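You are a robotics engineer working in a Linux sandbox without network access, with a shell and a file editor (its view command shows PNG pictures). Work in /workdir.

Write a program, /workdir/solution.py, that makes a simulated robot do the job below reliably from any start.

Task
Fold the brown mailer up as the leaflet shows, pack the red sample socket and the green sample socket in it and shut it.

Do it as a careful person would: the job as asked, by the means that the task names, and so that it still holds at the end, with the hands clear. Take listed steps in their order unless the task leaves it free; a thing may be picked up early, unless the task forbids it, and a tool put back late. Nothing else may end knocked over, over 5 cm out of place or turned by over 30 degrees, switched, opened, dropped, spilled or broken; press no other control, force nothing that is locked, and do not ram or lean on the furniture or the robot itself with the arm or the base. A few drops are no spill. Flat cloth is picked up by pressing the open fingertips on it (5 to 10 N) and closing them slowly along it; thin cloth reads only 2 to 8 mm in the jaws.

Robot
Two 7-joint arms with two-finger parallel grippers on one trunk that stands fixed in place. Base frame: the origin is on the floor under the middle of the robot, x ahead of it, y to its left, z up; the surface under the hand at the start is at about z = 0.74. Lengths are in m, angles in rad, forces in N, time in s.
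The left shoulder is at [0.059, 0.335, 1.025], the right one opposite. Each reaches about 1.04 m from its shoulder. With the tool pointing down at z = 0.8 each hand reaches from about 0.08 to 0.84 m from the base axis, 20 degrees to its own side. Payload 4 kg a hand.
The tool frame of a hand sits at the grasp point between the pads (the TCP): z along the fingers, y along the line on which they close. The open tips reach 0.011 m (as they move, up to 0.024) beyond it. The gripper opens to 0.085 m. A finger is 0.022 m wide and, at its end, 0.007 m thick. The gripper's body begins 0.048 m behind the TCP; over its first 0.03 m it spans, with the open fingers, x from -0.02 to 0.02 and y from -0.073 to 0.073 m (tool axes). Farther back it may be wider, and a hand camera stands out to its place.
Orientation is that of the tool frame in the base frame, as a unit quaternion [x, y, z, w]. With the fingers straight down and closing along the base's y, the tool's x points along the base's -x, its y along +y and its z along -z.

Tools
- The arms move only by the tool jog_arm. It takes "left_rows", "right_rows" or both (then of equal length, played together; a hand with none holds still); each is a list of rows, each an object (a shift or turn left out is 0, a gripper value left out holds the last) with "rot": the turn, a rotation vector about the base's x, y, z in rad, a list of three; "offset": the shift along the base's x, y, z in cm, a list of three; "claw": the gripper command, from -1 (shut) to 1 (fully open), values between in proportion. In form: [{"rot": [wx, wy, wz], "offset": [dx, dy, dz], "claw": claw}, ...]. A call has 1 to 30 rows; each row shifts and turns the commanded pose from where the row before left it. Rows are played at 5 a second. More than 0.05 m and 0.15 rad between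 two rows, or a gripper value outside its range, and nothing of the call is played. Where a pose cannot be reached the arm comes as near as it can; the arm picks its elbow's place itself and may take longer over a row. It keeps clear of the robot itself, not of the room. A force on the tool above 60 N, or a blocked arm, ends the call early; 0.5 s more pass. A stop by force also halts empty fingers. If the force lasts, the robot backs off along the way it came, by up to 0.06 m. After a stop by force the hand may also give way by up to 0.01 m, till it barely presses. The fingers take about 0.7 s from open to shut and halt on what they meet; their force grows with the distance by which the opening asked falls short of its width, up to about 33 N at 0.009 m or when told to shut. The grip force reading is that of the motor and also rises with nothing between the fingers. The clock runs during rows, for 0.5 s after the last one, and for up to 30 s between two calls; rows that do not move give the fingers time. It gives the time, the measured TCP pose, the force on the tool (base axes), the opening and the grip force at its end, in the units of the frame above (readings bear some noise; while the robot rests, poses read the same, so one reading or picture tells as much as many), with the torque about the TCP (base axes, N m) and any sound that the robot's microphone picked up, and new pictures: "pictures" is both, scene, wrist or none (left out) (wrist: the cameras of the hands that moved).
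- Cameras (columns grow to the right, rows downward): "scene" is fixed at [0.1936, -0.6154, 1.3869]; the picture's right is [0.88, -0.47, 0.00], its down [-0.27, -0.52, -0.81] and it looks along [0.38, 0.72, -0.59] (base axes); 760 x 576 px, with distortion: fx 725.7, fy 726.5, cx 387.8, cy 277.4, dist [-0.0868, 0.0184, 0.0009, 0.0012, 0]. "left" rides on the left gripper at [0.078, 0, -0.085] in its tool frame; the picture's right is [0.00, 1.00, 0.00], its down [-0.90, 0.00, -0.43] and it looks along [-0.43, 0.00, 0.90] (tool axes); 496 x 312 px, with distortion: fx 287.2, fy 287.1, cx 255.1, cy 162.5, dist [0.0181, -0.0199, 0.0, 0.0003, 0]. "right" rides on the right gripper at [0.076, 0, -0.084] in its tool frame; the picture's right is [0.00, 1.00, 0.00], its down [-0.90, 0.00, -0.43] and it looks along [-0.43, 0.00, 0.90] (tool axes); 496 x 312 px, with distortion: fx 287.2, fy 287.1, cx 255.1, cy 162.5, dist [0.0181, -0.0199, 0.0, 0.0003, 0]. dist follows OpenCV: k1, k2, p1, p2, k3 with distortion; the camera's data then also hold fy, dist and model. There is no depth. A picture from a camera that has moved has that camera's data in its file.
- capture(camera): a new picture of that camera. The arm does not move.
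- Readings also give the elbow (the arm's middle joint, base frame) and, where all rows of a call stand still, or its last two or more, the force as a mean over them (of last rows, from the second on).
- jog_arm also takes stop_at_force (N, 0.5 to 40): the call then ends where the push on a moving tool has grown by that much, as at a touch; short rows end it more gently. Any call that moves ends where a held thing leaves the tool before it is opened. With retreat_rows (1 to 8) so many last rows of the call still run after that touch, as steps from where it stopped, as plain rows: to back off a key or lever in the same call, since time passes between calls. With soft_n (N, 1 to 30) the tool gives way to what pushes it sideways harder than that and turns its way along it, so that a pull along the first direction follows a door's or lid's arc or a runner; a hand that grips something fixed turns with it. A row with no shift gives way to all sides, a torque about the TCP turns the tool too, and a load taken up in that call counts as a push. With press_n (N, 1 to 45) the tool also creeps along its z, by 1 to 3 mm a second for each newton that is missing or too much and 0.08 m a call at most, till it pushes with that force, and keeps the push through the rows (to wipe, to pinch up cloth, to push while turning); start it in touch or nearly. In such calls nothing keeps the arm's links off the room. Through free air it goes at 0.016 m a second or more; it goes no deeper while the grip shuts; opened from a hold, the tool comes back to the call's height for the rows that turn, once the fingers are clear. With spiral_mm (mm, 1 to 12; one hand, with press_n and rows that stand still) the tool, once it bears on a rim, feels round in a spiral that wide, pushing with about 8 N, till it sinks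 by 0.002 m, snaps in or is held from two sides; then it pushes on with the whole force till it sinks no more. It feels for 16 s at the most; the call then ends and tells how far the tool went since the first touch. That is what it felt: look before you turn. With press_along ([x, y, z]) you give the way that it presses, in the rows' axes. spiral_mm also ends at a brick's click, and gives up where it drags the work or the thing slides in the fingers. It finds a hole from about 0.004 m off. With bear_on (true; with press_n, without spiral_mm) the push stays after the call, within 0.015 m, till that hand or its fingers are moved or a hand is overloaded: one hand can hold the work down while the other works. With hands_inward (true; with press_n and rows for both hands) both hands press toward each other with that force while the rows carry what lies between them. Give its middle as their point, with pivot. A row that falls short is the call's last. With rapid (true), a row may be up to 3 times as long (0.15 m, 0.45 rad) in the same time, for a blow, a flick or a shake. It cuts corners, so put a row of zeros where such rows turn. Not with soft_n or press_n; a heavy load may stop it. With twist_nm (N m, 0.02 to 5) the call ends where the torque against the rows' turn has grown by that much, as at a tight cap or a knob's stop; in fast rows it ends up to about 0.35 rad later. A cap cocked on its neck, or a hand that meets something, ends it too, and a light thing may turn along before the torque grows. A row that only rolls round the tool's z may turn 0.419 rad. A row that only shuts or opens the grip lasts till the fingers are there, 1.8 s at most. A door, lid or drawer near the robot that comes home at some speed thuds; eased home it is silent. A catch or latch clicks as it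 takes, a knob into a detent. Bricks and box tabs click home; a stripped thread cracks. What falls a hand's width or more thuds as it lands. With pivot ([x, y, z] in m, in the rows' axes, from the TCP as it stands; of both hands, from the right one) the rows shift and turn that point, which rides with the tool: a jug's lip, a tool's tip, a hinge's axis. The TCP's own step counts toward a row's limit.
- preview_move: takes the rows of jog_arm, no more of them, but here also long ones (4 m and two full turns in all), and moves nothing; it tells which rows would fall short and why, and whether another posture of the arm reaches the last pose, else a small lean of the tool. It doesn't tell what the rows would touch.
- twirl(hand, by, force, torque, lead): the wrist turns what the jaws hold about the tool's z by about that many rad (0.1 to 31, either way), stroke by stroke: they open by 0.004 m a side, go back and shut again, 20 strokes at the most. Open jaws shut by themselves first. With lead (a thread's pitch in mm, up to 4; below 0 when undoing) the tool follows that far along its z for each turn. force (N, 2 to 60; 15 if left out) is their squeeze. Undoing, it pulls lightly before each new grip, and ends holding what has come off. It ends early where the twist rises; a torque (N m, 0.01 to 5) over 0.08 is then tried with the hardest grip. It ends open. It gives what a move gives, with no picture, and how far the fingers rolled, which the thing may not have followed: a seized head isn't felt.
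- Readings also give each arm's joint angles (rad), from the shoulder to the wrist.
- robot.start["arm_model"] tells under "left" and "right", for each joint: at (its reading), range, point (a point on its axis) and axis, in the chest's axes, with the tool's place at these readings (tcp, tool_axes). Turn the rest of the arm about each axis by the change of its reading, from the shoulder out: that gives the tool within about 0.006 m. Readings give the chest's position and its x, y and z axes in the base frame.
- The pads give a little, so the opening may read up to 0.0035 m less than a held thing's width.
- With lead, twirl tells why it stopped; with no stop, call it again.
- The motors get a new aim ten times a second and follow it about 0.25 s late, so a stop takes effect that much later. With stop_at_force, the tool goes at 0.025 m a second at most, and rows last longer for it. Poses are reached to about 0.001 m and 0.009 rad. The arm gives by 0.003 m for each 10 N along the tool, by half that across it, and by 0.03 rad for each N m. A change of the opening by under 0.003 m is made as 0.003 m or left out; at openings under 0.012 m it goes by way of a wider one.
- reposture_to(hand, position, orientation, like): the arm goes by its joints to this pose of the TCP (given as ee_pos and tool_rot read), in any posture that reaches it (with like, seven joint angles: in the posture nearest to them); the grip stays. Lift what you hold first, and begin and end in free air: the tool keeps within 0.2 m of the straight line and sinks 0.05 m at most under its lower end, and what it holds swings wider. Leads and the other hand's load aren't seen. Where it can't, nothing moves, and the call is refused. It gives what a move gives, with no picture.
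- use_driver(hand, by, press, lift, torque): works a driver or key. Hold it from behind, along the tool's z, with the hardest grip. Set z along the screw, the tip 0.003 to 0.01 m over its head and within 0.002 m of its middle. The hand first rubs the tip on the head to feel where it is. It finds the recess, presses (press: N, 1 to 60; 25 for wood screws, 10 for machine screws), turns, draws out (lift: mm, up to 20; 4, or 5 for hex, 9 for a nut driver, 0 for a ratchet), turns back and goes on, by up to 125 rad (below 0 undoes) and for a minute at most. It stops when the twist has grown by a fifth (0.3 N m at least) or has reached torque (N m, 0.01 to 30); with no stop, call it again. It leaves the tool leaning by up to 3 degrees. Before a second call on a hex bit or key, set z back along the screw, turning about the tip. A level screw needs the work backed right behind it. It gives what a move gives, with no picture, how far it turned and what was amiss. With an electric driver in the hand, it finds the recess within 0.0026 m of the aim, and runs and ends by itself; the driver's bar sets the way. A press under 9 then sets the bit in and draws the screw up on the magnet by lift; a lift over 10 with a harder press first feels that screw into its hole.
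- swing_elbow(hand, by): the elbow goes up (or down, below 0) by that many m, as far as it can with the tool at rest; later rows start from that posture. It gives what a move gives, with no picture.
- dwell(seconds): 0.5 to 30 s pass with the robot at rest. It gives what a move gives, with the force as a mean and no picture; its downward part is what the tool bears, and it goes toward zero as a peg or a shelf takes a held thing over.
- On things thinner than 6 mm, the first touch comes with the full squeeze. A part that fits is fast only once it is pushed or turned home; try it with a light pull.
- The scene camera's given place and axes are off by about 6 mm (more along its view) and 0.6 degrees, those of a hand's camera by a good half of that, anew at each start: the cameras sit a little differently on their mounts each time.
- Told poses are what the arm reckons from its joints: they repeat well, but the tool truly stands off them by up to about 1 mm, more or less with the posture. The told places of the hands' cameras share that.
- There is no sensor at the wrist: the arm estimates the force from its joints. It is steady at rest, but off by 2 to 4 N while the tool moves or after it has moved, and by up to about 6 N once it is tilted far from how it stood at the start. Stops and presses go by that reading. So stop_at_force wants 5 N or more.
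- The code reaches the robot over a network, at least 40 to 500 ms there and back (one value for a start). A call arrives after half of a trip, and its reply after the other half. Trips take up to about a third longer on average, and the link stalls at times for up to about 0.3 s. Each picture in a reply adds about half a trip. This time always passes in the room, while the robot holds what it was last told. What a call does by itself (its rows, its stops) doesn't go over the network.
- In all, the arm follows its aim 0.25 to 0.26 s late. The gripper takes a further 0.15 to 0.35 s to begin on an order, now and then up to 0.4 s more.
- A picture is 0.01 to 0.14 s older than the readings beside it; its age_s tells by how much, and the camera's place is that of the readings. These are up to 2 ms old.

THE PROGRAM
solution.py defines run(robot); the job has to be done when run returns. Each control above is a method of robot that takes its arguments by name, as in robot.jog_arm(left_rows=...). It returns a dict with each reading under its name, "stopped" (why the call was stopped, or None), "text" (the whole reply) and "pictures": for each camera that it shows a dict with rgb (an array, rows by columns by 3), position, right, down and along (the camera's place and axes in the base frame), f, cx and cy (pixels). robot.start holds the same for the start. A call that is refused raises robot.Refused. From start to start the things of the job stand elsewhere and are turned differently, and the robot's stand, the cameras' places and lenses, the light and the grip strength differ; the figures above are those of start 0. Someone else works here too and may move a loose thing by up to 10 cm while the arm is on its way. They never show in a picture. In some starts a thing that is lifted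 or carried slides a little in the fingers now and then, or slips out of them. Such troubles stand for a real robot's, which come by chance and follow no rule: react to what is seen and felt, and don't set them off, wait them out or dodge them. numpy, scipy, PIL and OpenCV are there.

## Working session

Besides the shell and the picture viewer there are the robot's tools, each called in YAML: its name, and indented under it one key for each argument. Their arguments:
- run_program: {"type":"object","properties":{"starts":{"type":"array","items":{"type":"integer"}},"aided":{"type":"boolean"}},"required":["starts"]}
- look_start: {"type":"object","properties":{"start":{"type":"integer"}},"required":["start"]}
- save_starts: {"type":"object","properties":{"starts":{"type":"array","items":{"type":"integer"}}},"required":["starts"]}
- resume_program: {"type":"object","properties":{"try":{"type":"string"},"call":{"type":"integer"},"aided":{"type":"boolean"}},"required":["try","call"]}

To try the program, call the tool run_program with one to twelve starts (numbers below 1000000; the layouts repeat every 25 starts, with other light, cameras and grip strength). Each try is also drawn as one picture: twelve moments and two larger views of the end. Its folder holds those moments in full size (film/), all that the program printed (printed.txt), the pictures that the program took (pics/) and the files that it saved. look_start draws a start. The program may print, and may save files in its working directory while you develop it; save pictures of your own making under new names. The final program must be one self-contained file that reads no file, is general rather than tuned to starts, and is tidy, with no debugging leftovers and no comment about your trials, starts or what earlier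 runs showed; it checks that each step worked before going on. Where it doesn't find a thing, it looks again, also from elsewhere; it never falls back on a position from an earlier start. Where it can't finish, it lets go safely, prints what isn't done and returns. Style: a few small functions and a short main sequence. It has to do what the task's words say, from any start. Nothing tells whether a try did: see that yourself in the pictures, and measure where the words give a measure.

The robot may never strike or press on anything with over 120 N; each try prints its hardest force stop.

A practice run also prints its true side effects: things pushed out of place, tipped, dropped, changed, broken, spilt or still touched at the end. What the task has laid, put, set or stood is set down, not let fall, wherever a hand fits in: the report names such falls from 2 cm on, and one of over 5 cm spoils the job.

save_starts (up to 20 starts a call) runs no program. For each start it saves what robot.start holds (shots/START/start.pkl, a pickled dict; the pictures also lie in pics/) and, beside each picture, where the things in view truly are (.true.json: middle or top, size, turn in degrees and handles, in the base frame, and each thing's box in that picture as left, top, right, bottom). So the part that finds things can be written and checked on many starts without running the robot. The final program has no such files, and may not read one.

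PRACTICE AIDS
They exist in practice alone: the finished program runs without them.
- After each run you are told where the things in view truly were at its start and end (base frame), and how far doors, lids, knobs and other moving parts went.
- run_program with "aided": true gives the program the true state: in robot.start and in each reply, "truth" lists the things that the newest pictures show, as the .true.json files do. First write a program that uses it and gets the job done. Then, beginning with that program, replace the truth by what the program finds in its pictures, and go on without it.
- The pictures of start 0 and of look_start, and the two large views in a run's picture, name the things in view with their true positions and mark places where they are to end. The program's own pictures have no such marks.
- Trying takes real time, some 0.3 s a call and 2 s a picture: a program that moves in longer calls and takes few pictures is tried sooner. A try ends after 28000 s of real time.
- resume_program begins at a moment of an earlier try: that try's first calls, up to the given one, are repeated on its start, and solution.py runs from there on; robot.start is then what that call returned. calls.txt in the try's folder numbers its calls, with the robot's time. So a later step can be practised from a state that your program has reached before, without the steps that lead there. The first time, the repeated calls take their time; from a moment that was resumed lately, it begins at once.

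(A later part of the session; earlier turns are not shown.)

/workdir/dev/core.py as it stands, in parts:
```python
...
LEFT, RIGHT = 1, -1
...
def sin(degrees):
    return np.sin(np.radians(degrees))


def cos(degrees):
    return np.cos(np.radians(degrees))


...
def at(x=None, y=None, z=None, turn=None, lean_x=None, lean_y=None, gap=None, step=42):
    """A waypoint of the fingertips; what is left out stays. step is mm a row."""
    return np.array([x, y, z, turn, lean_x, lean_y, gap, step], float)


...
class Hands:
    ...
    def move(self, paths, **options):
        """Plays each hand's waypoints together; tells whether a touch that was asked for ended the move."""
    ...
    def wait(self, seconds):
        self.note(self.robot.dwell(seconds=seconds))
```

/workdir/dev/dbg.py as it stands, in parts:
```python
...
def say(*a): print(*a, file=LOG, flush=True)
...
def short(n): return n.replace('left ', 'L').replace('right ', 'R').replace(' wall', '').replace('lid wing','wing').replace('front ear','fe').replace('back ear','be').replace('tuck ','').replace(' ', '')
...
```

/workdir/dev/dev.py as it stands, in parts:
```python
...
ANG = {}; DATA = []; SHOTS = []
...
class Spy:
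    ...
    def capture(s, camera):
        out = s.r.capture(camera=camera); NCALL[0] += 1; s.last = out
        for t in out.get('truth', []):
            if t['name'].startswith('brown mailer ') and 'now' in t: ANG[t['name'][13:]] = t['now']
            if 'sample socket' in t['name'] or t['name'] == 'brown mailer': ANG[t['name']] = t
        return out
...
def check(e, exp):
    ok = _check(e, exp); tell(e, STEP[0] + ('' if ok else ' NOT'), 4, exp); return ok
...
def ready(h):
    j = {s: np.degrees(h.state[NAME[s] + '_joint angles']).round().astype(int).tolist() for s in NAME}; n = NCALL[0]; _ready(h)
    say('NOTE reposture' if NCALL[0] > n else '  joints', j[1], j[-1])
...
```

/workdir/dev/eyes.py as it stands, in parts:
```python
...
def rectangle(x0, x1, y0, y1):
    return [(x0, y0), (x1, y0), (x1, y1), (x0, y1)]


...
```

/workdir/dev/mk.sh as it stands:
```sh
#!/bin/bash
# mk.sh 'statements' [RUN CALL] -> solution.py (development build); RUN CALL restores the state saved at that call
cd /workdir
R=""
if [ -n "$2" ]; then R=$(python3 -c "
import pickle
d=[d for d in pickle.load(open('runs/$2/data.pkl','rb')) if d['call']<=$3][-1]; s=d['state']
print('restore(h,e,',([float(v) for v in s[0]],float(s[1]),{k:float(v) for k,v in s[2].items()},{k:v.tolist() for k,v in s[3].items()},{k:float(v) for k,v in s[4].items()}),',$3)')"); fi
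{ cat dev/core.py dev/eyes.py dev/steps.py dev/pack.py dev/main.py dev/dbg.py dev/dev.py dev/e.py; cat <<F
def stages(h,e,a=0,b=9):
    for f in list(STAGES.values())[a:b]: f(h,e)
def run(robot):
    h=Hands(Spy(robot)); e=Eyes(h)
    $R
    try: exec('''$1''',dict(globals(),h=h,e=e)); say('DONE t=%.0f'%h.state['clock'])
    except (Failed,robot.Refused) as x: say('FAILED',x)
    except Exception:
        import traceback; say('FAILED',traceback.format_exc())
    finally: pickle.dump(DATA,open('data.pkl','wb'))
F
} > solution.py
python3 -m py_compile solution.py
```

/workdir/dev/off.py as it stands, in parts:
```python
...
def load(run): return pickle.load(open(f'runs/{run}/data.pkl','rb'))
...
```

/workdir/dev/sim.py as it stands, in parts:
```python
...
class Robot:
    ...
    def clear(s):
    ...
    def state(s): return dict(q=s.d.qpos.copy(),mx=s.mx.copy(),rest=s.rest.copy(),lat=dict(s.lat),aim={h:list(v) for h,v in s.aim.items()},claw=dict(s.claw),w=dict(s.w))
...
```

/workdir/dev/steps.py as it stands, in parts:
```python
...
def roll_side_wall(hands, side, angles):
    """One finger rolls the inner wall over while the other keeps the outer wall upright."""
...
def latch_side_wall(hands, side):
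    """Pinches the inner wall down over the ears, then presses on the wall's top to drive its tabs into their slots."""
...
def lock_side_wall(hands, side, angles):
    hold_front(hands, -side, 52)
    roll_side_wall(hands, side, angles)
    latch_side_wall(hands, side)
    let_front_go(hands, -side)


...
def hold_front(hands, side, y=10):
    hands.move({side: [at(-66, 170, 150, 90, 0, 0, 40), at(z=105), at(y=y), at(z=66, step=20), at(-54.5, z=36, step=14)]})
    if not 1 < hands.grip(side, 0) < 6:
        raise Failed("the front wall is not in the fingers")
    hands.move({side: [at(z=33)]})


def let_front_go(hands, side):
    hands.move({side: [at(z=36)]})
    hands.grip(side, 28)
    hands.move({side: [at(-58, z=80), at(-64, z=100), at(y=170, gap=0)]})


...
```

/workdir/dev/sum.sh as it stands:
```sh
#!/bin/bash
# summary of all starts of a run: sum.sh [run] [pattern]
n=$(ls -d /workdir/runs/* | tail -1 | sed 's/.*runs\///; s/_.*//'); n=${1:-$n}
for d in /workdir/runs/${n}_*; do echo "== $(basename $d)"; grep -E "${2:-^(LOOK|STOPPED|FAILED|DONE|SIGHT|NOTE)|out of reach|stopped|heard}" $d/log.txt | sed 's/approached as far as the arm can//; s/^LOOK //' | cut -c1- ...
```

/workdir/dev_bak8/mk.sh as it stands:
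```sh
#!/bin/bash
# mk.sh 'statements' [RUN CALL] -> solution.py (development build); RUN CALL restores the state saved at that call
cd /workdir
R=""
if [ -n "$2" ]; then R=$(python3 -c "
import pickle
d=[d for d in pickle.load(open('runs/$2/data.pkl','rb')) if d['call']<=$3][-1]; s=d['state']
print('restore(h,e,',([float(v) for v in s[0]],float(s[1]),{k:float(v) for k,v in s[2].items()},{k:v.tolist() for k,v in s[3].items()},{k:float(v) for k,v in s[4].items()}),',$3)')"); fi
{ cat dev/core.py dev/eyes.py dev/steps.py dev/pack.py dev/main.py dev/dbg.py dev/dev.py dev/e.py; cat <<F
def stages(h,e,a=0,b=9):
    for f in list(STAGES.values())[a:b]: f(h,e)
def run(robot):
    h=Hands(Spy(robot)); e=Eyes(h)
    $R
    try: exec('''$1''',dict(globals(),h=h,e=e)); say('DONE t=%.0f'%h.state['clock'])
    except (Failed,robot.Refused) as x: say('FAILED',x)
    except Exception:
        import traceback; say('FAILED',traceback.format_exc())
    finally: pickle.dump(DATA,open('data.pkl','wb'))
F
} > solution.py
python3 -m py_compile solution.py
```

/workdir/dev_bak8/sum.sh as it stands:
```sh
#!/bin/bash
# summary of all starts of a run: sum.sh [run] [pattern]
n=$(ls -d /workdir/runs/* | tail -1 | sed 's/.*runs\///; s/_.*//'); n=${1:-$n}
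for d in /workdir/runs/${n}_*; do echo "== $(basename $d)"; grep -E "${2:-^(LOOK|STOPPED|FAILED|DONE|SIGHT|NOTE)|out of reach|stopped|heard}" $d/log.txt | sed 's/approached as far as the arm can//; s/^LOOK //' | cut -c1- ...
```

resume_program:
  try: "042_start148"
  call: 159
  aided: true

```text
start 148: the program ran to its end; ended at 490 s after 29 calls; force stops 0; side effects: none; picture: runs/044_start148/film.png
truly, at the start (base frame, m): brown mailer middle [0.493, -0.079, 0.741], turned -75.0 degrees; red sample socket middle [0.642, 0.229, 0.768], turned 16.0 degrees; brown mailer inside top [0.497, -0.078, 0.743], turned -75.0 degrees; green sample socket middle [0.714, -0.227, 0.768], turned -117.0 degrees; brown mailer right outer wall middle [0.528, -0.202, 0.741], turned to -0.0 degrees (shut 90.0, open 0.0); brown mailer right wall top middle [0.538, -0.239, 0.741], turned to 0.0 degrees (shut 90.0, open 0.0); brown mailer right front ear middle [0.44, -0.212, 0.741], turned to -0.0 degrees (shut 90.0, open 0.0); brown mailer right inner wall middle [0.548, -0.275, 0.741], turned to 0.0 degrees (shut 90.0, open 0.0); caged glass middle [0.563, -0.395, 0.794], turned 0.0 degrees; brown mailer right back ear middle [0.608, -0.165, 0.741], turned to 0.0 degrees (shut 90.0, open 0.0); socket lid middle [0.717, -0.229, 0.794], turned to -0.0 degrees (shut 0.0, open 115.0); brown mailer front wall middle [0.408, -0.102, 0.741], turned to 0.0 degrees (shut 90.0, open 0.0); thumb nut middle [0.413, -0.375, 0.747], turned -90.0 degrees; brown mailer back wall middle [0.579, -0.055, 0.741], turned to -0.0 degrees (shut 90.0, open 0.0); thumb nut middle [0.413, -0.435, 0.747], turned -90.0 degrees; brown mailer right lid wing middle [0.691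, -0.136, 0.741], turned to 0.0 degrees (shut 90.0, open 0.0)
truly, at the end (base frame, m): brown mailer middle [0.5, -0.078, 0.741], turned -87.0 degrees; red sample socket middle [0.642, 0.229, 0.768], turned 16.0 degrees; brown mailer inside top [0.504, -0.077, 0.743], turned -87.0 degrees; green sample socket middle [0.714, -0.227, 0.768], turned -117.0 degrees; brown mailer left lid wing middle [0.562, 0.034, 0.862], turned to 0.6 degrees (shut 90.0, open 0.0); brown mailer right lid wing middle [0.574, -0.181, 0.862], turned to 0.5 degrees (shut 90.0, open 0.0); brown mailer tuck flap middle [0.573, -0.073, 0.945], turned to 1.1 degrees (shut 90.0, open 0.0); brown mailer left inner wall middle [0.494, 0.028, 0.815], turned to 66.5 degrees (shut 90.0, open 0.0); brown mailer right inner wall middle [0.511, -0.254, 0.812], turned to 8.1 degrees (shut 90.0, open 0.0); brown mailer left wall top middle [0.492, 0.059, 0.799], turned to 38.9 degrees (shut 90.0, open 0.0); brown mailer right wall top middle [0.509, -0.228, 0.786], turned to 1.2 degrees (shut 90.0, open 0.0); brown mailer lid middle [0.568, -0.074, 0.862], turned to 5.7 degrees (shut 90.0, open 0.0); brown mailer left front ear middle [0.462, 0.012, 0.777], turned to 85.5 degrees (shut 90.0, open 0.0); brown mailer right front ear middle [0.473, -0.172, 0.777], turned to 84.0 degrees (shut 90.0, open 0.0); brown mailer left back ear middle [0.531, 0.016, 0.778], turned to 86.1 degrees (shut 90.0, open 0.0); brown mailer left outer wall middle [0.494, 0.038, 0.768], turned to 50.8 degrees (shut 90.0, open 0.0)
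truly, parts that move: brown mailer right outer wall turns from 90 (shut) to 0 (open) degrees: -0 at the start, -0 to 39 on the way, 37.3 at the end; brown mailer right wall top turns from 90 (shut) to 0 (open) degrees: 0 at the start, 0 to 1.3 on the way, 1.2 at the end; brown mailer right front ear turns from 90 (shut) to 0 (open) degrees: -0 at the start, -0 to 85.3 on the way, 84 at the end; brown mailer right inner wall turns from 90 (shut) to 0 (open) degrees: 0 at the start, 0 to 8.2 on the way, 8.1 at the end; brown mailer right back ear turns from 90 (shut) to 0 (open) degrees: 0 at the start, 0 to 85.9 on the way, 85.8 at the end; socket lid turns from 0 (shut) to 115 (open) degrees: -0 at the start, -0 to -0 on the way, -0 at the end; brown mailer front wall turns from 90 (shut) to 0 (open) degrees: 0 at the start, 0 to 90.3 on the way, 84.9 at the end; brown mailer back wall turns from 90 (shut) to 0 (open) degrees: -0 at the start, -0 to 81.7 on the way, 81.5 at the end
```

```bash
cd /workdir; cat runs/044_start148/log.txt | cut -c1-330
```

```text
#161 front t=442 r(-55,52,36) F(0,2,2) j-9,37,-122 M(-2,1,1|-0,0) back=82 front=82 Lbe=86 Lfe=86 lid=6 Rbe=86 Rfe=84 Rinner=8 Router=39 
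#162 grip0 t=444 r(-55,51,34) F(0,1,2) j-9,37,-122 o2.9 M(-2,-0,2|-0,0) front=90 
#163 front t=444 r(-55,51,34) F(0,2,4) j-9,37,-122 o2.9 M(-2,-0,2|-0,0) 
#165 side_wal t=454 l(-18,120,91) F(1,1,2) j-81,36,107 M(-2,-0,2|-0,0) Lbe=88 Lfe=89 Linner=13 Louter=86 Lwalltop=5 
#166 side_wal t=456 l(-19,73,60) F(0,-0,3) j-74,40,98 M(-1,-1,2|-0,0) Linner=27 Louter=90 Lwalltop=63 
#167 wait t=459 M(-2,-0,1|-0,0) 
#168  t=462 l(-18,81,17) F(0,-1,2) j-63,67,95 M(-2,-0,2|-0,0) Linner=93 Lwalltop=66 
#169  t=464 l(-18,91,21) F(-1,-3,-3) j-64,67,95 o9.4 M(-1,1,2|-0,0) Linner=114 
    
#170  t=465 l(-18,90,20) F(-2,-3,6) j-63,67,95 o9.4 M(-1,-0,1|-0,0) 
   grip 22.2 [('Lfe', 89.7), ('Linner', 113.9), ('Louter', 90.1), ('Lwalltop', 66.0), ('Lbe', 89.7), ('front', 90.3), ('Lwing', 0.6), ('back', 81.2)]
#171  t=466 l(-18,90,20) F(-3,-2,11) j-63,67,96 o9.4 M(-1,-0,1|-0,0) 
   grip 21.9 [('Lfe', 89.7), ('Linner', 113.9), ('Louter', 90.1), ('Lwalltop', 66.0), ('Lbe', 89.7), ('front', 90.2), ('Lwing', 0.6), ('back', 81.2)]
#172  t=467 l(-18,90,20) F(-4,-0,17) j-63,67,96 o9.4 M(-1,-0,1|-0,0) 
   grip 21.7 [('Lfe', 89.7), ('Linner', 113.8), ('Louter', 90.1), ('Lwalltop', 66.1), ('Lbe', 89.7), ('front', 90.2), ('Lwing', 0.6), ('back', 81.2)]
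#173  t=467 l(-18,90,19) F(-5,1,21) j-63,67,96 o9.4 M(-1,-0,1|-0,0) 
   grip 21.9 [('Lfe', 89.7), ('Linner', 113.6), ('Louter', 90.1), ('Lwalltop', 66.4), ('Lbe', 89.7), ('front', 90.2), ('Lwing', 0.6), ('back', 81.3)]
#174  t=468 l(-18,90,19) F(-7,2,27) j-63,67,95 o9.4 M(-1,-0,1|-0,0) 
   grip 21.8 [('Lfe', 89.6), ('Linner', 113.2), ('Louter', 90.1), ('Lwalltop', 66.7), ('Lbe', 89.7), ('front', 90.2), ('Lwing', 0.6), ('back', 81.3)]
#175  t=469 l(-18,90,18) F(-6,5,31) j-63,67,95 o9.4 M(-1,-0,1|-0,0) Lwalltop=67 
   grip 22.2 [('Lfe', 89.6), ('Linner', 112.6), ('Louter', 90.1), ('Lwalltop', 67.4), ('Lbe', 89.6), ('front', 90.1), ('Lwing', 0.6), ('back', 81.3)]
#176 wait t=471 M(-1,-0,1|-0,0) Linner=111 
#177  t=472 l(-18,90,18) F(0,-3,4) j-63,67,95 o9.4 M(-2,-0,2|-0,0) 
#178 grip28 t=474 l(-18,91,17) F(-1,-2,1) j-63,67,95 M(-2,-0,1|-0,0) Linner=108 Lwalltop=62 
#179  t=475 l(-18,91,101) F(0,-1,0) j-68,75,100 M(-1,-1,2|-0,0) Lbe=86 Lfe=87 Linner=67 Louter=51 Lwalltop=39 
#180 ront_go t=476 r(-55,52,36) F(1,2,-2) j-9,37,-122 o2.9 M(-2,-1,2|-0,1) 
#181 grip28 t=478 r(-55,52,36) F(2,2,-2) j-9,37,-122 M(-2,-1,1|-0,0) front=85 
#182 ront_go t=480 r(-64,171,101) F(1,1,0) j-11,43,-105 M(-2,-1,1|-0,0) 
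#183  t=483 l(-10,150,250) F(1,-0,1) j-86,69,99 r(-10,149,249) F(1,1,1) j-39,66,-14 M(-2,-1,1|-0,0) 
#186  t=490 l(-10,150,250) F(1,-2,1) j-40,57,-42 r(-9,149,251) F(1,1,1) j-87,75,127 M(-2,-1,1|-0,0) 
LOOK #188  (502,-78,3) e(2,-0,0.5) mis0.005 Lfe=11/86 Lbe=20/86 Lwalltop=49/39 Linner=41/66 [85,80,7]
  truth Lbe=86 Lfe=86 Linner=66 Louter=51 Lwalltop=39 lid=6 Rbe=86 Rfe=84 Rinner=8
DONE t=490
```

```bash
cd /workdir
cat > dev/e.py <<'E'
def snap(h, *cams):
    if 'sim' in globals(): return
    for c in cams: h.robot.capture(camera=c)
    say('   ', ' '.join(f'{short(k)}={v:.0f}' for k, v in sorted(ANG.items()) if not isinstance(v, dict) and abs(v) > 3)); ANG.clear()
def tr(h, *names):
    say('    ', [(short(t['name'][13:]), t['now']) for t in h.state['truth'] if 'now' in t and short(t['name'][13:]) in names])
def exp(h, e, side=LEFT):
    hands = h
    hold_front(hands, -side, 52)
    hands.move({side: [at(110, 170, 265, -160, 0, 10, 0), at(y=60), at(z=215)]}); tr(h, 'back', 'lid')
    for x in (50, 42, 34):
        hands.move({side: [at(x, step=20)]}); tr(h, 'back', 'lid')
    hands.wait(1); tr(h, 'back', 'lid')
    hands.move({side: [at(90, step=12), at(y=190)]}); tr(h, 'back', 'lid')
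    hands.wait(3); tr(h, 'back', 'lid')
    roll_side_wall(hands, side, e.angles); tr(h, 'back', 'lid')
    latch_side_wall(hands, side)
    let_front_go(hands, -side)
    upright = ["front", "back"] + [(name, side) for name in ("outer", "top", "inner", "front ear", "back ear")]
    e.check(dict.fromkeys(upright, 88))
    h.ready(); h.heard = ''
    lock_side_wall(h, -side, e.angles)
    upright += [(name, -side) for name in ("outer", "top", "inner", "front ear", "back ear")]
    e.check(dict.fromkeys(upright, 88))
E
dev/mk.sh 'exp(h,e)' 042_start148 159
```

```text
(no output)
```

resume_program:
  try: "042_start148"
  call: 159
  aided: true

```text
start 148: the program ran to its end; ended at 553 s after 58 calls; force stops 0; side effects: none; picture: runs/045_start148/film.png
truly, at the start (base frame, m): brown mailer middle [0.493, -0.079, 0.741], turned -75.0 degrees; red sample socket middle [0.642, 0.229, 0.768], turned 16.0 degrees; brown mailer inside top [0.497, -0.078, 0.743], turned -75.0 degrees; green sample socket middle [0.714, -0.227, 0.768], turned -117.0 degrees; brown mailer right outer wall middle [0.528, -0.202, 0.741], turned to -0.0 degrees (shut 90.0, open 0.0); brown mailer right wall top middle [0.538, -0.239, 0.741], turned to 0.0 degrees (shut 90.0, open 0.0); brown mailer right front ear middle [0.44, -0.212, 0.741], turned to -0.0 degrees (shut 90.0, open 0.0); brown mailer right inner wall middle [0.548, -0.275, 0.741], turned to 0.0 degrees (shut 90.0, open 0.0); caged glass middle [0.563, -0.395, 0.794], turned 0.0 degrees; brown mailer right back ear middle [0.608, -0.165, 0.741], turned to 0.0 degrees (shut 90.0, open 0.0); socket lid middle [0.717, -0.229, 0.794], turned to -0.0 degrees (shut 0.0, open 115.0); brown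 mailer front wall middle [0.408, -0.102, 0.741], turned to 0.0 degrees (shut 90.0, open 0.0); thumb nut middle [0.413, -0.375, 0.747], turned -90.0 degrees; brown mailer back wall middle [0.579, -0.055, 0.741], turned to -0.0 degrees (shut 90.0, open 0.0); thumb nut middle [0.413, -0.435, 0.747], turned -90.0 degrees; brown mailer right lid wing middle [0.691, -0.136, 0.741], turned to 0.0 degrees (shut 90.0, open 0.0)
truly, at the end (base frame, m): brown mailer middle [0.5, -0.077, 0.741], turned -87.0 degrees; red sample socket middle [0.642, 0.229, 0.768], turned 16.0 degrees; brown mailer inside top [0.504, -0.077, 0.743], turned -87.0 degrees; green sample socket middle [0.714, -0.227, 0.768], turned -117.0 degrees; brown mailer right lid wing middle [0.556, -0.181, 0.862], turned to 0.5 degrees (shut 90.0, open 0.0); brown mailer left lid wing middle [0.544, 0.033, 0.862], turned to 0.6 degrees (shut 90.0, open 0.0); brown mailer tuck flap middle [0.542, -0.074, 0.946], turned to 1.0 degrees (shut 90.0, open 0.0); brown mailer left wall top middle [0.495, 0.013, 0.811], turned to 87.6 degrees (shut 90.0, open 0.0); brown mailer right wall top middle [0.505, -0.167, 0.811], turned to 89.4 degrees (shut 90.0, open 0.0); brown mailer lid middle [0.55, -0.074, 0.863], turned to 5.8 degrees (shut 90.0, open 0.0); brown mailer right outer wall middle [0.505, -0.17, 0.776], turned to 89.6 degrees (shut 90.0, open 0.0); brown mailer left outer wall middle [0.495, 0.017, 0.776], turned to 89.6 degrees (shut 90.0, open 0.0); brown mailer left inner wall middle [0.495, 0.009, 0.777], turned to 91.8 degrees (shut 90.0, open 0.0); brown mailer right inner wall middle [0.505, -0.163, 0.777], turned to 90.0 degrees (shut 90.0, open 0.0); brown mailer left front ear middle [0.465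, 0.012, 0.775], turned to 89.5 degrees (shut 90.0, open 0.0); brown mailer right back ear middle [0.535, -0.165, 0.775], turned to 89.5 degrees (shut 90.0, open 0.0)
truly, parts that move: brown mailer right outer wall turns from 90 (shut) to 0 (open) degrees: -0 at the start, -0 to 90.4 on the way, 89.6 at the end; brown mailer right wall top turns from 90 (shut) to 0 (open) degrees: 0 at the start, 0 to 98.1 on the way, 89.4 at the end; brown mailer right front ear turns from 90 (shut) to 0 (open) degrees: -0 at the start, -0 to 90 on the way, 89.5 at the end; brown mailer right inner wall turns from 90 (shut) to 0 (open) degrees: 0 at the start, 0 to 109.4 on the way, 90 at the end; brown mailer right back ear turns from 90 (shut) to 0 (open) degrees: 0 at the start, 0 to 90 on the way, 89.5 at the end; socket lid turns from 0 (shut) to 115 (open) degrees: -0 at the start, -0 to -0 on the way, -0 at the end; brown mailer front wall turns from 90 (shut) to 0 (open) degrees: 0 at the start, 0 to 90.4 on the way, 90.2 at the end; brown mailer back wall turns from 90 (shut) to 0 (open) degrees: -0 at the start, -0 to 91.1 on the way, 88.2 at the end
```

```bash
cd /workdir; cat runs/045_start148/log.txt | sed 's/ j-\?[0-9]*,-\?[0-9]*,-\?[0-9]*//g' | cut -c1-230
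```

```text
#161 front t=442 r(-55,51,36) F(1,1,1) M(-2,1,1|-0,0) back=82 front=82 Lbe=86 Lfe=86 lid=6 Rbe=86 Rfe=84 Rinner=8 Router=39 
#162 grip0 t=444 r(-55,51,34) F(1,2,2) o2.9 M(-2,1,2|-0,0) front=90 
#163 front t=444 r(-54,51,34) F(-0,3,3) o2.9 M(-1,1,2|-0,0) 
#164  t=452 l(110,60,215) F(1,-1,1) M(-1,1,2|-0,0) 
     [('back', 80.1), ('lid', 5.8)]
#165  t=453 l(50,60,216) F(1,-0,2) M(-1,1,2|-0,0) back=90 
     [('back', 90.2), ('lid', 5.9)]
#166  t=454 l(42,60,215) F(2,0,1) M(-1,1,2|-0,0) lid=8 
     [('back', 90.8), ('lid', 8.3)]
#167  t=455 l(34,60,215) F(1,-1,1) M(-1,1,2|-0,0) Router=37 
     [('back', 91.1), ('lid', 10.2)]
#168 wait t=456 M(-1,1,2|-0,0) 
     [('back', 91.1), ('lid', 10.1)]
#169  t=460 l(91,189,214) F(1,-2,1) M(-1,-0,2|-0,0) back=87 
     [('back', 87.4), ('lid', 7.2)]
#170 wait t=463 M(-1,-0,2|-0,0) 
     [('back', 87.3), ('lid', 7.2)]
#171 side_wal t=467 l(-19,120,92) F(2,-1,2) M(-1,-0,2|-0,0) Lbe=89 Lfe=89 Linner=13 Louter=86 Lwalltop=5 
#172 side_wal t=470 l(-20,72,59) F(1,-1,3) M(-1,-0,2|-0,0) Linner=22 Louter=90 Lwalltop=67 
#173 wait t=473 M(-1,-0,1|-0,0) Linner=20 
     [('back', 86.5)]
#174 _side_wa t=475 l(-20,81,17) F(1,-3,2) M(-1,1,2|-0,0) Linner=59 Lwalltop=98 
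#175 _side_wa t=478 l(-19,91,21) F(0,-2,3) o9.4 M(-1,1,2|-0,0) Linner=109 Lwalltop=71 
#176 grip28 t=480 l(-19,93,21) F(-1,-2,2) M(-1,-0,2|-0,0) Linner=102 Lwalltop=77 
#177 _side_wa t=482 l(-19,90,101) F(0,-1,0) M(-1,1,2|-0,0) 
#178 grip0 t=483 l(-19,90,100) F(-0,-1,0) M(-1,-0,2|-0,0) 
#179 _side_wa t=484 l(-20,89,80) F(-1,-0,1) M(-1,-0,2|-0,0) 
#180 _side_wa t=486 l(-15,88,71) F(-3,5,19) M(-1,-0,1|-0,0) Linner=93 Lwalltop=87 heard: click, click
#181 wait t=488 M(-1,-0,1|-0,0) 
#182 _side_wa t=489 l(-15,89,80) F(-0,-2,-0) M(-2,1,2|-0,0) 
#183 _side_wa t=490 l(-15,90,120) F(-1,0,-0) M(-1,1,2|-0,0) 
#184 ront_go t=491 r(-55,52,36) F(1,1,0) o2.9 M(-2,-0,3|-0,0) 
#185 grip28 t=492 r(-55,52,36) F(1,1,1) M(-2,-0,1|-0,0) 
#186 ront_go t=494 r(-65,170,100) F(1,1,1) M(-2,-0,1|-0,0) 
#187  t=498 l(-10,150,249) F(2,-1,0) r(-9,150,250) F(-0,2,-1) M(-2,-0,1|-0,0) 
#190  t=504 l(-10,150,249) F(1,-1,2) r(-10,150,250) F(3,2,1) M(-2,-0,1|-0,0) 
LOOK #192  (501,-77,3) e(1,-0,0.4) [90,88,7]
  truth Lbe=90 Lfe=90 Linner=92 Louter=90 Lwalltop=88 lid=7 Rbe=86 Rfe=85 Rinner=8
  joints [-4, 26, -35, 91, -4, 58, -38] [-44, 50, -87, 90, 35, 75, 126]
#193 front t=510 l(-54,52,36) F(-1,-1,3) M(-1,0,1|-0,0) 
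#194 grip0 t=512 l(-55,52,34) F(-1,-1,1) o2.9 M(-1,0,2|-0,0) 
#195 front t=513 l(-54,52,34) F(-1,-0,3) o2.9 M(-0,0,2|-0,0) 
#196 side_wal t=516 r(-20,120,91) F(1,5,2) M(-1,1,2|-0,0) Rbe=89 Rfe=89 Rinner=11 Router=85 Rwalltop=5 
#197 side_wal t=520 r(-19,72,60) F(-0,3,4) M(-0,1,1|-0,0) Rinner=21 Router=90 Rwalltop=68 
#198 wait t=522 M(-0,0,2|-0,0) Rinner=19 Rwalltop=70 
#199 _side_wa t=525 r(-19,81,18) F(2,1,1) M(-1,0,1|-0,0) Rinner=59 Rwalltop=98 
#200 _side_wa t=527 r(-20,91,21) F(1,-2,-1) o9.7 M(-1,-2,2|-0,0) Rinner=109 Rwalltop=71 
#201 grip28 t=528 r(-20,92,21) F(1,1,-1) M(-1,0,2|-0,0) Rinner=103 Rwalltop=76 
#202 _side_wa t=530 r(-19,90,101) F(2,3,0) M(-1,0,2|-0,0) 
#203 grip0 t=531 r(-19,90,100) F(2,3,0) M(-1,0,2|-0,0) 
#204 _side_wa t=532 r(-20,89,79) F(2,2,1) M(-1,0,2|-0,0) 
#205 _side_wa t=534 r(-15,88,71) F(-3,4,21) M(-1,0,2|-0,0) Rinner=90 Rwalltop=90 heard: click, click
#206 wait t=536 M(-1,0,2|-0,0) 
#207 _side_wa t=537 r(-15,88,80) F(0,1,-2) M(-1,-1,2|-0,0) 
#208 _side_wa t=538 r(-15,89,120) F(1,1,-3) M(-1,0,2|-0,0) lid=6 
#209 ront_go t=539 l(-55,53,36) F(-0,0,-0) o2.9 M(-1,0,3|-0,0) 
#210 grip28 t=540 l(-55,52,36) F(1,0,-0) M(-1,0,1|-0,0) 
#211 ront_go t=542 l(-65,171,100) F(-1,-0,1) M(-1,0,1|-0,0) 
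#212  t=546 l(-9,150,250) F(-0,1,2) r(-10,150,249) F(1,2,-1) M(-1,0,1|-0,0) 
#215  t=552 l(-10,150,250) F(-1,-1,2) r(-10,149,250) F(1,1,1) M(-1,0,1|-0,0) 
LOOK #217 lock R (501,-78,3) e(1,-1,0.4) [91,89,6]
  truth Lfe=90 Linner=92 Louter=90 Lwalltop=88 lid=6 Rfe=90 Rinner=90 Router=90 Rwalltop=89
DONE t=552
```

```bash
cd /workdir; dev/sum.sh 042 '^(LOOK|STOPPED|FAILED|DONE)' 150 | grep -v "lock" 
```

```text
== 042_start128
#16 flat (367,206,23) e(-0,-0,0.5) [0,0,0]
#36 front R (370,207,23) e(0,-0,0.5) front=85/84 [85,0,-0]
STOPPED raise_back R stopped in row 3 (left hand): the force on the tool passed its limit at 60 N (the readings are from after the stop); the commande
#55 raise_back R NOT (369,207,23) e(0,-0,0.3) back=0/? [85,0,-1]
#75 raise_back R NOT (369,207,23) e(-0,-0,0.2) back=1/? [85,1,-1]
#95 raise_back R NOT (369,206,23) e(1,-0,-0.2) back=1/? [85,1,-2]
STOPPED raise_back R stopped in row 5 (left hand): the force on the tool passed its limit at 60 N (the readings are from after the stop); the commande
#115 raise_back R NOT (366,205,22) e(-0,-1,0.0) back=0/? [85,0,-1]
FAILED four tries did not do it
== 042_start129
#14 flat (327,96,-4) e(0,0,0.2) [0,0,0]
#34 front R (330,95,-2) e(0,0,-0.1) front=85/85 [85,0,-0]
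#53 raise_back L (330,96,-2) e(0,0,0.2) back=41/? [85,41,7]
#70 crease_back L (329,96,-2) e(0,-0,0.4) back=87/? [75,87,11]
STOPPED slide_box R the front wall is not in the fingers
#87 slide_box R (357,98,-2) e(1,1,0.5) mis0.004 flap=-7/1 [68,82,12]
#107 ears L (358,94,0) e(0,0,0.4) Lfe=82/80 Lbe=81/84 [82,82,8]
#130 ears R (359,94,0) e(1,0,0.3) Rfe=82/83 Rbe=84/86 [83,81,8]
#151 raise R (359,94,0) e(0,0,0.2) Router=40/39 Rinner=-1/9 [82,81,8]
#170 raise L (360,95,0) e(1,1,0.2) Louter=38/? Lwalltop=10/1 Linner=-0/9 Rwalltop=9/1 Rinner=-0/9 [80,82,7]
FAILED four tries did not do it
== 042_start136
#12 flat (326,26,11) e(1,1,-0.4) [0,0,0]
#29 front R (331,24,13) e(0,0,-0.7) front=84/84 [84,-0,0]
#59 raise_back L (331,25,14) e(0,1,-0.4) back=41/? [85,41,6]
#76 crease_back L (330,25,14) e(0,0,-0.3) mis0.007 back=87/? [76,87,10]
#104 slide_box R (419,23,-2) e(-0,0,-1.0) [85,82,10]
#123 ears L (419,23,-2) e(0,0,-0.9) Lfe=81/83 Lbe=85/85 [82,81,9]
#141 ears R (420,23,-2) e(-0,-0,-1.0) Rfe=83/85 Rbe=85/86 [82,81,10]
#160 raise R (420,23,-2) e(0,-0,-0.0) Router=40/38 Rinner=2/10 [82,81,9]
#179 raise L (421,23,-2) e(1,0,-1.0) mis0.004 Louter=39/? [81,81,9]
#267 pack_socket red (426,30,-7) e(1,1,-0.3) mis0.008 Lwalltop=30/43 Linner=77/65 [90,88,7]
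#289 pack_socket red (426,30,-7) e(0,-0,-0.5) mis0.008 Lwalltop=30/45 Linner=78/65 [90,88,7]
#314 pack_socket green (426,29,-7) e(1,0,-0.4) mis0.010 Lwalltop=31/45 Linner=78/65 [90,88,7]
#333 flap R (426,28,-8) e(0,1,-0.9) mis0.005 flap=47/47 Lwalltop=31/45 Linner=77/65 [90,88,5]
#351 wing L (426,27,-8) e(0,0,-0.4) mis0.005 Lwing=99/99 Lwalltop=32/45 Linner=76/65 [90,89,4]
#369 wing R (426,26,-9) e(0,-0,-0.9) mis0.006 Lwalltop=33/44 Linner=75/64 Rwing=95/94 [91,90,3]
STOPPED shut_lid R stopped in row 3 (right hand): the force on the tool passed its limit at 65 N (the readings are from after the stop); the commanded
FAILED stopped in row 3 (right hand): the force on the tool passed its limit at 65 N (the readings are from after the stop); the commanded pose is now
== 042_start138
#12 flat (485,-17,-30) e(1,0,0.3) [0,0,0]
#30 front R (488,-20,-28) e(1,0,-0.1) front=84/84 [84,0,-0]
#48 raise_back R (488,-20,-28) e(1,-0,0.5) mis0.006 back=40/? [84,40,8]
#64 crease_back R (487,-20,-29) e(0,-0,0.5) back=87/? [76,87,12]
STOPPED slide_box L the front wall is not in the fingers
#77 slide_box L (519,-38,-28) e(1,-1,0.5) [67,82,10]
STOPPED ears L a hand cannot reach its place
#88 ears L NOT (519,-38,-29) e(1,-1,0.5) Lfe=-7/-6 Lbe=-12/-12 [67,82,11]
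STOPPED ears L a hand cannot reach its place
#99 ears L NOT (518,-38,-28) e(0,-1,0.5) Lfe=-7/-6 Lbe=-12/-12 [67,82,11]
STOPPED ears L a hand cannot reach its place
#110 ears L NOT (519,-38,-29) e(1,-1,0.5) Lfe=-6/-6 Lbe=-12/-12 Rwalltop=7/0 [67,82,11]
STOPPED ears L a hand cannot reach its place
#121 ears L NOT (519,-38,-28) e(1,-1,0.5) Lfe=-7/-6 Lbe=-12/-12 Rwalltop=8/0 [67,82,11]
FAILED four tries did not do it
== 042_start139
#12 flat (432,62,-29) e(-0,0,-0.8) [0,0,0]
#30 front R (435,60,-27) e(0,0,-0.2) front=85/84 [85,1,-1]
#49 raise_back R (436,60,-27) e(0,1,-0.3) back=42/? [85,42,6]
#65 crease_back R (436,60,-27) e(-0,0,-0.3) back=85/? [78,85,11]
#84 slide_box R (435,60,-4) e(-0,1,0.2) mis0.007 [85,82,10]
#104 ears L (435,60,-4) e(0,-0,-0.7) mis0.008 Lfe=83/84 Lbe=84/84 [83,78,11]
#122 ears R (436,59,-4) e(0,0,0.2) mis0.010 Rfe=79/84 Rbe=83/84 [83,79,10]
#143 raise R (437,59,-4) e(1,0,0.1) mis0.006 Router=39/38 [82,79,10]
#161 raise L (437,60,-4) e(0,-0,0.2) mis0.009 Louter=39/? Linner=1/9 [82,79,10]
FAILED four tries did not do it
== 042_start143
#14 flat (304,87,-11) e(1,-1,0.0) [0,0,0]
#28 nudge L (329,86,-11) e(2,-1,0.4) [-1,1,-1]
#49 front R (332,84,-9) e(1,-1,1.0) front=86/86 [86,1,-1]
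#78 raise_back L (332,86,-9) e(2,-0,0.4) back=42/? [86,42,5]
#93 crease_back L (331,86,-9) e(1,-0,0.4) back=87/? [77,87,10]
#121 slide_box R (352,88,6) e(1,-1,0.9) [86,82,9]
#141 ears L NOT (358,88,2) e(2,-0,0.0) Lfe=95/92 Lbe=64/62 [83,64,6]
#162 ears L (358,88,2) e(1,-1,0.2) Lfe=94/92 Lbe=87/87 [81,71,6]
STOPPED ears R stopped in row 5 (right hand): the force on the tool passed its limit at 66 N (the readings are from after the stop); the commanded pos
#182 ears R NOT (348,107,-4) e(1,-1,0.5) Rfe=-10/-9 Rbe=37/33 [81,82,4]
#201 ears R (348,108,-5) e(1,-0,0.4) Rfe=87/82 Rbe=83/83 [84,80,2]
#222 raise R (348,108,-5) e(1,-0,0.4) Router=39/39 Rwalltop=9/1 Rinner=-0/9 [83,80,1]
#241 raise L (349,108,-5) e(2,-1,0.4) Louter=38/? Lwalltop=11/1 Linner=1/10 Rwalltop=10/1 Rinner=1/9 [82,80,1]
FAILED four tries did not do it
== 042_start147
#12 flat (337,31,-16) e(1,-0,-0.5) [0,0,0]
#29 front R (340,29,-15) e(0,1,0.4) front=85/85 [85,1,-1]
#48 raise_back R (340,28,-15) e(0,0,-0.0) mis0.004 back=41/? [85,41,8]
#65 crease_back R (339,28,-15) e(0,0,-0.1) mis0.008 back=86/? Rbe=1/-14 [74,86,16]
STOPPED slide_box R the front wall is not in the fingers
#84 slide_box R (342,28,-15) e(0,1,0.0) mis0.011 Rbe=1/-14 [69,82,13]
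#105 ears L (344,25,-13) e(-0,1,-0.1) Lfe=79/80 Lbe=87/86 [83,79,13]
STOPPED ears R a hand cannot reach its place
#124 ears R NOT (355,64,-9) e(-0,0,-0.3) mis0.005 Rfe=-8/-8 Rbe=51/50 Rinner=-9/0 [83,77,10]
#147 ears R (356,64,-9) e(1,0,-0.3) Rfe=83/84 Rbe=84/85 Rwing=62/69 [84,78,10]
#166 raise R (356,64,-9) e(1,0,-0.4) Router=40/39 Rwalltop=11/1 Rinner=-4/9 [83,77,10]
#185 raise L (357,64,-9) e(1,0,-0.4) Louter=37/? Lwalltop=10/1 Rwalltop=12/1 Rinner=-3/9 [81,78,9]
FAILED four tries did not do it
== 042_start148
#14 flat (495,-80,16) e(2,-1,0.6) [0,0,0]
#32 front L (498,-78,14) e(1,-1,0.2) front=84/84 [84,0,0]
#50 raise_back L (498,-77,15) e(1,-0,0.6) back=41/? [85,41,5]
#66 crease_back L (498,-77,15) e(1,-0,0.6) back=85/? [80,85,10]
#85 slide_box L (499,-76,3) e(2,-1,0.1) [85,81,9]
#103 ears L (500,-76,3) e(1,-1,0.3) Lfe=89/86 Lbe=88/86 [83,80,7]
#122 ears R (501,-76,3) e(2,-1,0.2) Rfe=87/84 Rbe=87/86 [83,81,7]
#142 raise R (501,-77,3) e(1,-1,0.1) Router=39/39 [82,81,7]
#159 raise L (502,-77,3) e(2,-1,0.2) Louter=39/? [82,82,6]
FAILED four tries did not do it
```

```bash
cd /workdir; ls shots/18 shots/18/pics; python3 - <<'E'
import json,glob
t=json.load(open(glob.glob('shots/18/pics/*scene*.true.json')[0]))
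L=t if isinstance(t,list) else t.get('things',t)
for x in L: print({k:v for k,v in x.items() if k not in('box',)})
E
ls dev
```

```text
shots/18:
pics
start.pkl

shots/18/pics:
000_left.json
000_left.png
000_left.true.json
000_right.json
000_right.png
000_right.true.json
000_scene.json
000_scene.png
000_scene.true.json
{'name': 'brown mailer', 'centre': [0.303, 0.088, 0.741], 'size': [0.186, 0.108, 0.003], 'yaw': -101.0, 'tilt': 0, 'foot_top_z': [0.74, 0.743]}
{'name': 'red sample socket', 'centre': [0.468, 0.349, 0.768], 'size': [0.05, 0.064, 0.056], 'yaw': 77.0, 'tilt': 0, 'foot_top_z': [0.74, 0.796]}
{'name': 'brown mailer inside', 'top': [0.307, 0.087, 0.743], 'size': [0.142, 0.081], 'yaw': -101.0}
{'name': 'green sample socket', 'centre': [0.575, -0.112, 0.768], 'size': [0.05, 0.064, 0.056], 'yaw': -12.0, 'tilt': 0, 'foot_top_z': [0.74, 0.796]}
{'name': 'socket lid', 'centre': [0.464, 0.35, 0.794], 'handles': [[0.487, 0.344, 0.794]], 'moves': 'turns', 'axis': [-0.23, -0.97, 0.0], 'pivot': [0.44, 0.355, 0.793], 'now': -0.0, 'shut_open': [0.0, 115.0]}
{'name': 'caged glass', 'centre': [0.413, -0.245, 0.794], 'size': [0.144, 0.078, 0.108], 'yaw': 0.0, 'tilt': 0, 'foot_top_z': [0.74, 0.848]}
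{'name': 'lantern leaflet', 'centre': [0.677, -0.41, 0.873], 'size': [0.42, 0.193, 0.265], 'yaw': -90.0, 'tilt': 0, 'foot_top_z': [0.74, 1.005]}
{'name': 'yellow plug', 'centre': [0.394, 0.492, 0.746], 'size': [0.013, 0.013, 0.05], 'yaw': 90.0, 'tilt': 90, 'foot_top_z': [0.74, 0.753]}
{'name': 'socket lid', 'centre': [0.576, -0.108, 0.794], 'handles': [[0.571, -0.131, 0.794]], 'moves': 'turns', 'axis': [-0.98, 0.21, 0.0], 'pivot': [0.581, -0.084, 0.793], 'now': -0.0, 'shut_open': [0.0, 115.0]}
{'name': 'brown mailer left inner wall', 'centre': [0.343, 0.287, 0.741], 'handles': [[0.348, 0.313, 0.741]], 'moves': 'turns', 'axis': [0.98, -0.2, 0.0], 'pivot': [0.336, 0.254, 0.741], 'now': 0.0, 'shut_open': [90.0, 0.0]}
{'name': 'new bulb', 'centre': [0.263, -0.385, 0.781], 'size': [0.045, 0.045, 0.074], 'yaw': -90.0, 'tilt': 0, 'foot_top_z': [0.744, 0.818]}
{'name': 'green plug', 'centre': [0.342, 0.492, 0.746], 'size': [0.013, 0.013, 0.05], 'yaw': 90.0, 'tilt': 90, 'foot_top_z': [0.74, 0.753]}
{'name': 'brown mailer left wall top', 'centre': [0.336, 0.251, 0.741], 'moves': 'turns', 'axis': [0.98, -0.2, 0.0], 'pivot': [0.335, 0.247, 0.741], 'now': 0.0, 'shut_open': [90.0, 0.0]}
{'name': 'brown mailer left back ear', 'centre': [0.411, 0.182, 0.741], 'handles': [[0.411, 0.201, 0.741]], 'moves': 'turns', 'axis': [0.98, -0.2, 0.0], 'pivot': [0.408, 0.158, 0.741], 'now': 0.0, 'shut_open': [90.0, 0.0]}
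{'name': 'brown mailer left lid wing', 'centre': [0.496, 0.159, 0.741], 'handles': [[0.511, 0.183, 0.741]], 'moves': 'turns', 'axis': [0.98, -0.2, 0.0], 'pivot': [0.489, 0.134, 0.741], 'now': 0.0, 'shut_open': [90.0, 0.0]}
{'name': 'blackened bulb', 'centre': [0.263, -0.445, 0.781], 'size': [0.045, 0.045, 0.074], 'yaw': -90.0, 'tilt': 0, 'foot_top_z': [0.744, 0.818]}
cam.py
core.py
core_v2.py
dbg.py
dev.py
e.py
e1.py
e2.py
e3.py
e4.py
eyes.py
kin.py
lay.py
lf.sh
lg.sh
lib0.py
loc.py
main.py
mk.sh
mkformed.py
off.py
pack.py
seg.sh
sheet.py
sim.py
steps.py
steps_v1.py
steps_v2.py
sum.sh
x.py
```

```bash
cd /workdir; cat > dev/map.py <<'E'
import json,glob,numpy as np,cv2,pickle
def things(n):
    out={}
    for f in glob.glob(f'/workdir/shots/{n}/pics/*.true.json'):
        t=json.load(open(f)); L=t if isinstance(t,list) else t.get('things',t)
        for x in L:
            if 'size' in x and 'centre' in x: out[(x['name'],tuple(np.round(x['centre'],2)))]=x
    return list(out.values())
if __name__=='__main__':
  ims=[]; S=0.26
  for n in range(25):
    im=np.full((230,330,3),255,np.uint8)
    P=lambda p:np.int32(np.c_[165-np.array(p)[:,1]*S,228-np.array(p)[:,0]*S+20])
    for x in things(n):
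        c=np.array(x['centre'][:2])*1000; a=np.radians(x['yaw']); u=np.array([np.cos(a),np.sin(a)]); v=np.array([-u[1],u[0]]); s=np.array(x['size'])*500
        col={'red sample socket':(0,0,255),'green sample socket':(0,160,0),'brown mailer':(40,90,160)}.get(x['name'],(120,120,120) if x['foot_top_z'][1]>0.78 else (210,210,210))
        cv2.fillPoly(im,[P([c+i*s[0]*u+j*s[1]*v for i,j in((1,1),(1,-1),(-1,-1),(-1,1))])],col)
        if x['name']=='brown mailer':
            for r in([(-55,-237),(55,-237),(55,237),(-55,237)],[(-123,-140),(220,-140),(290,-77),(290,77),(220,140),(-123,140)]):
                cv2.polylines(im,[P([c+a_*v+b_*u for a_,b_ in r])],True,col,1)
    for s in(1,-1): cv2.circle(im,tuple(P([(59,335*s)])[0].tolist()),3,(0,0,0),-1)
    cv2.putText(im,str(n),(3,16),0,.6,(0,0,0),2); cv2.rectangle(im,(0,0),(329,229),(0,0,0),1); ims.append(im)
  cv2.imwrite('/workdir/v/a.png',np.vstack([np.hstack(ims[i:i+5]) for i in range(0,25,5)]))
E
python3 dev/map.py
```

```text
(no output)
```

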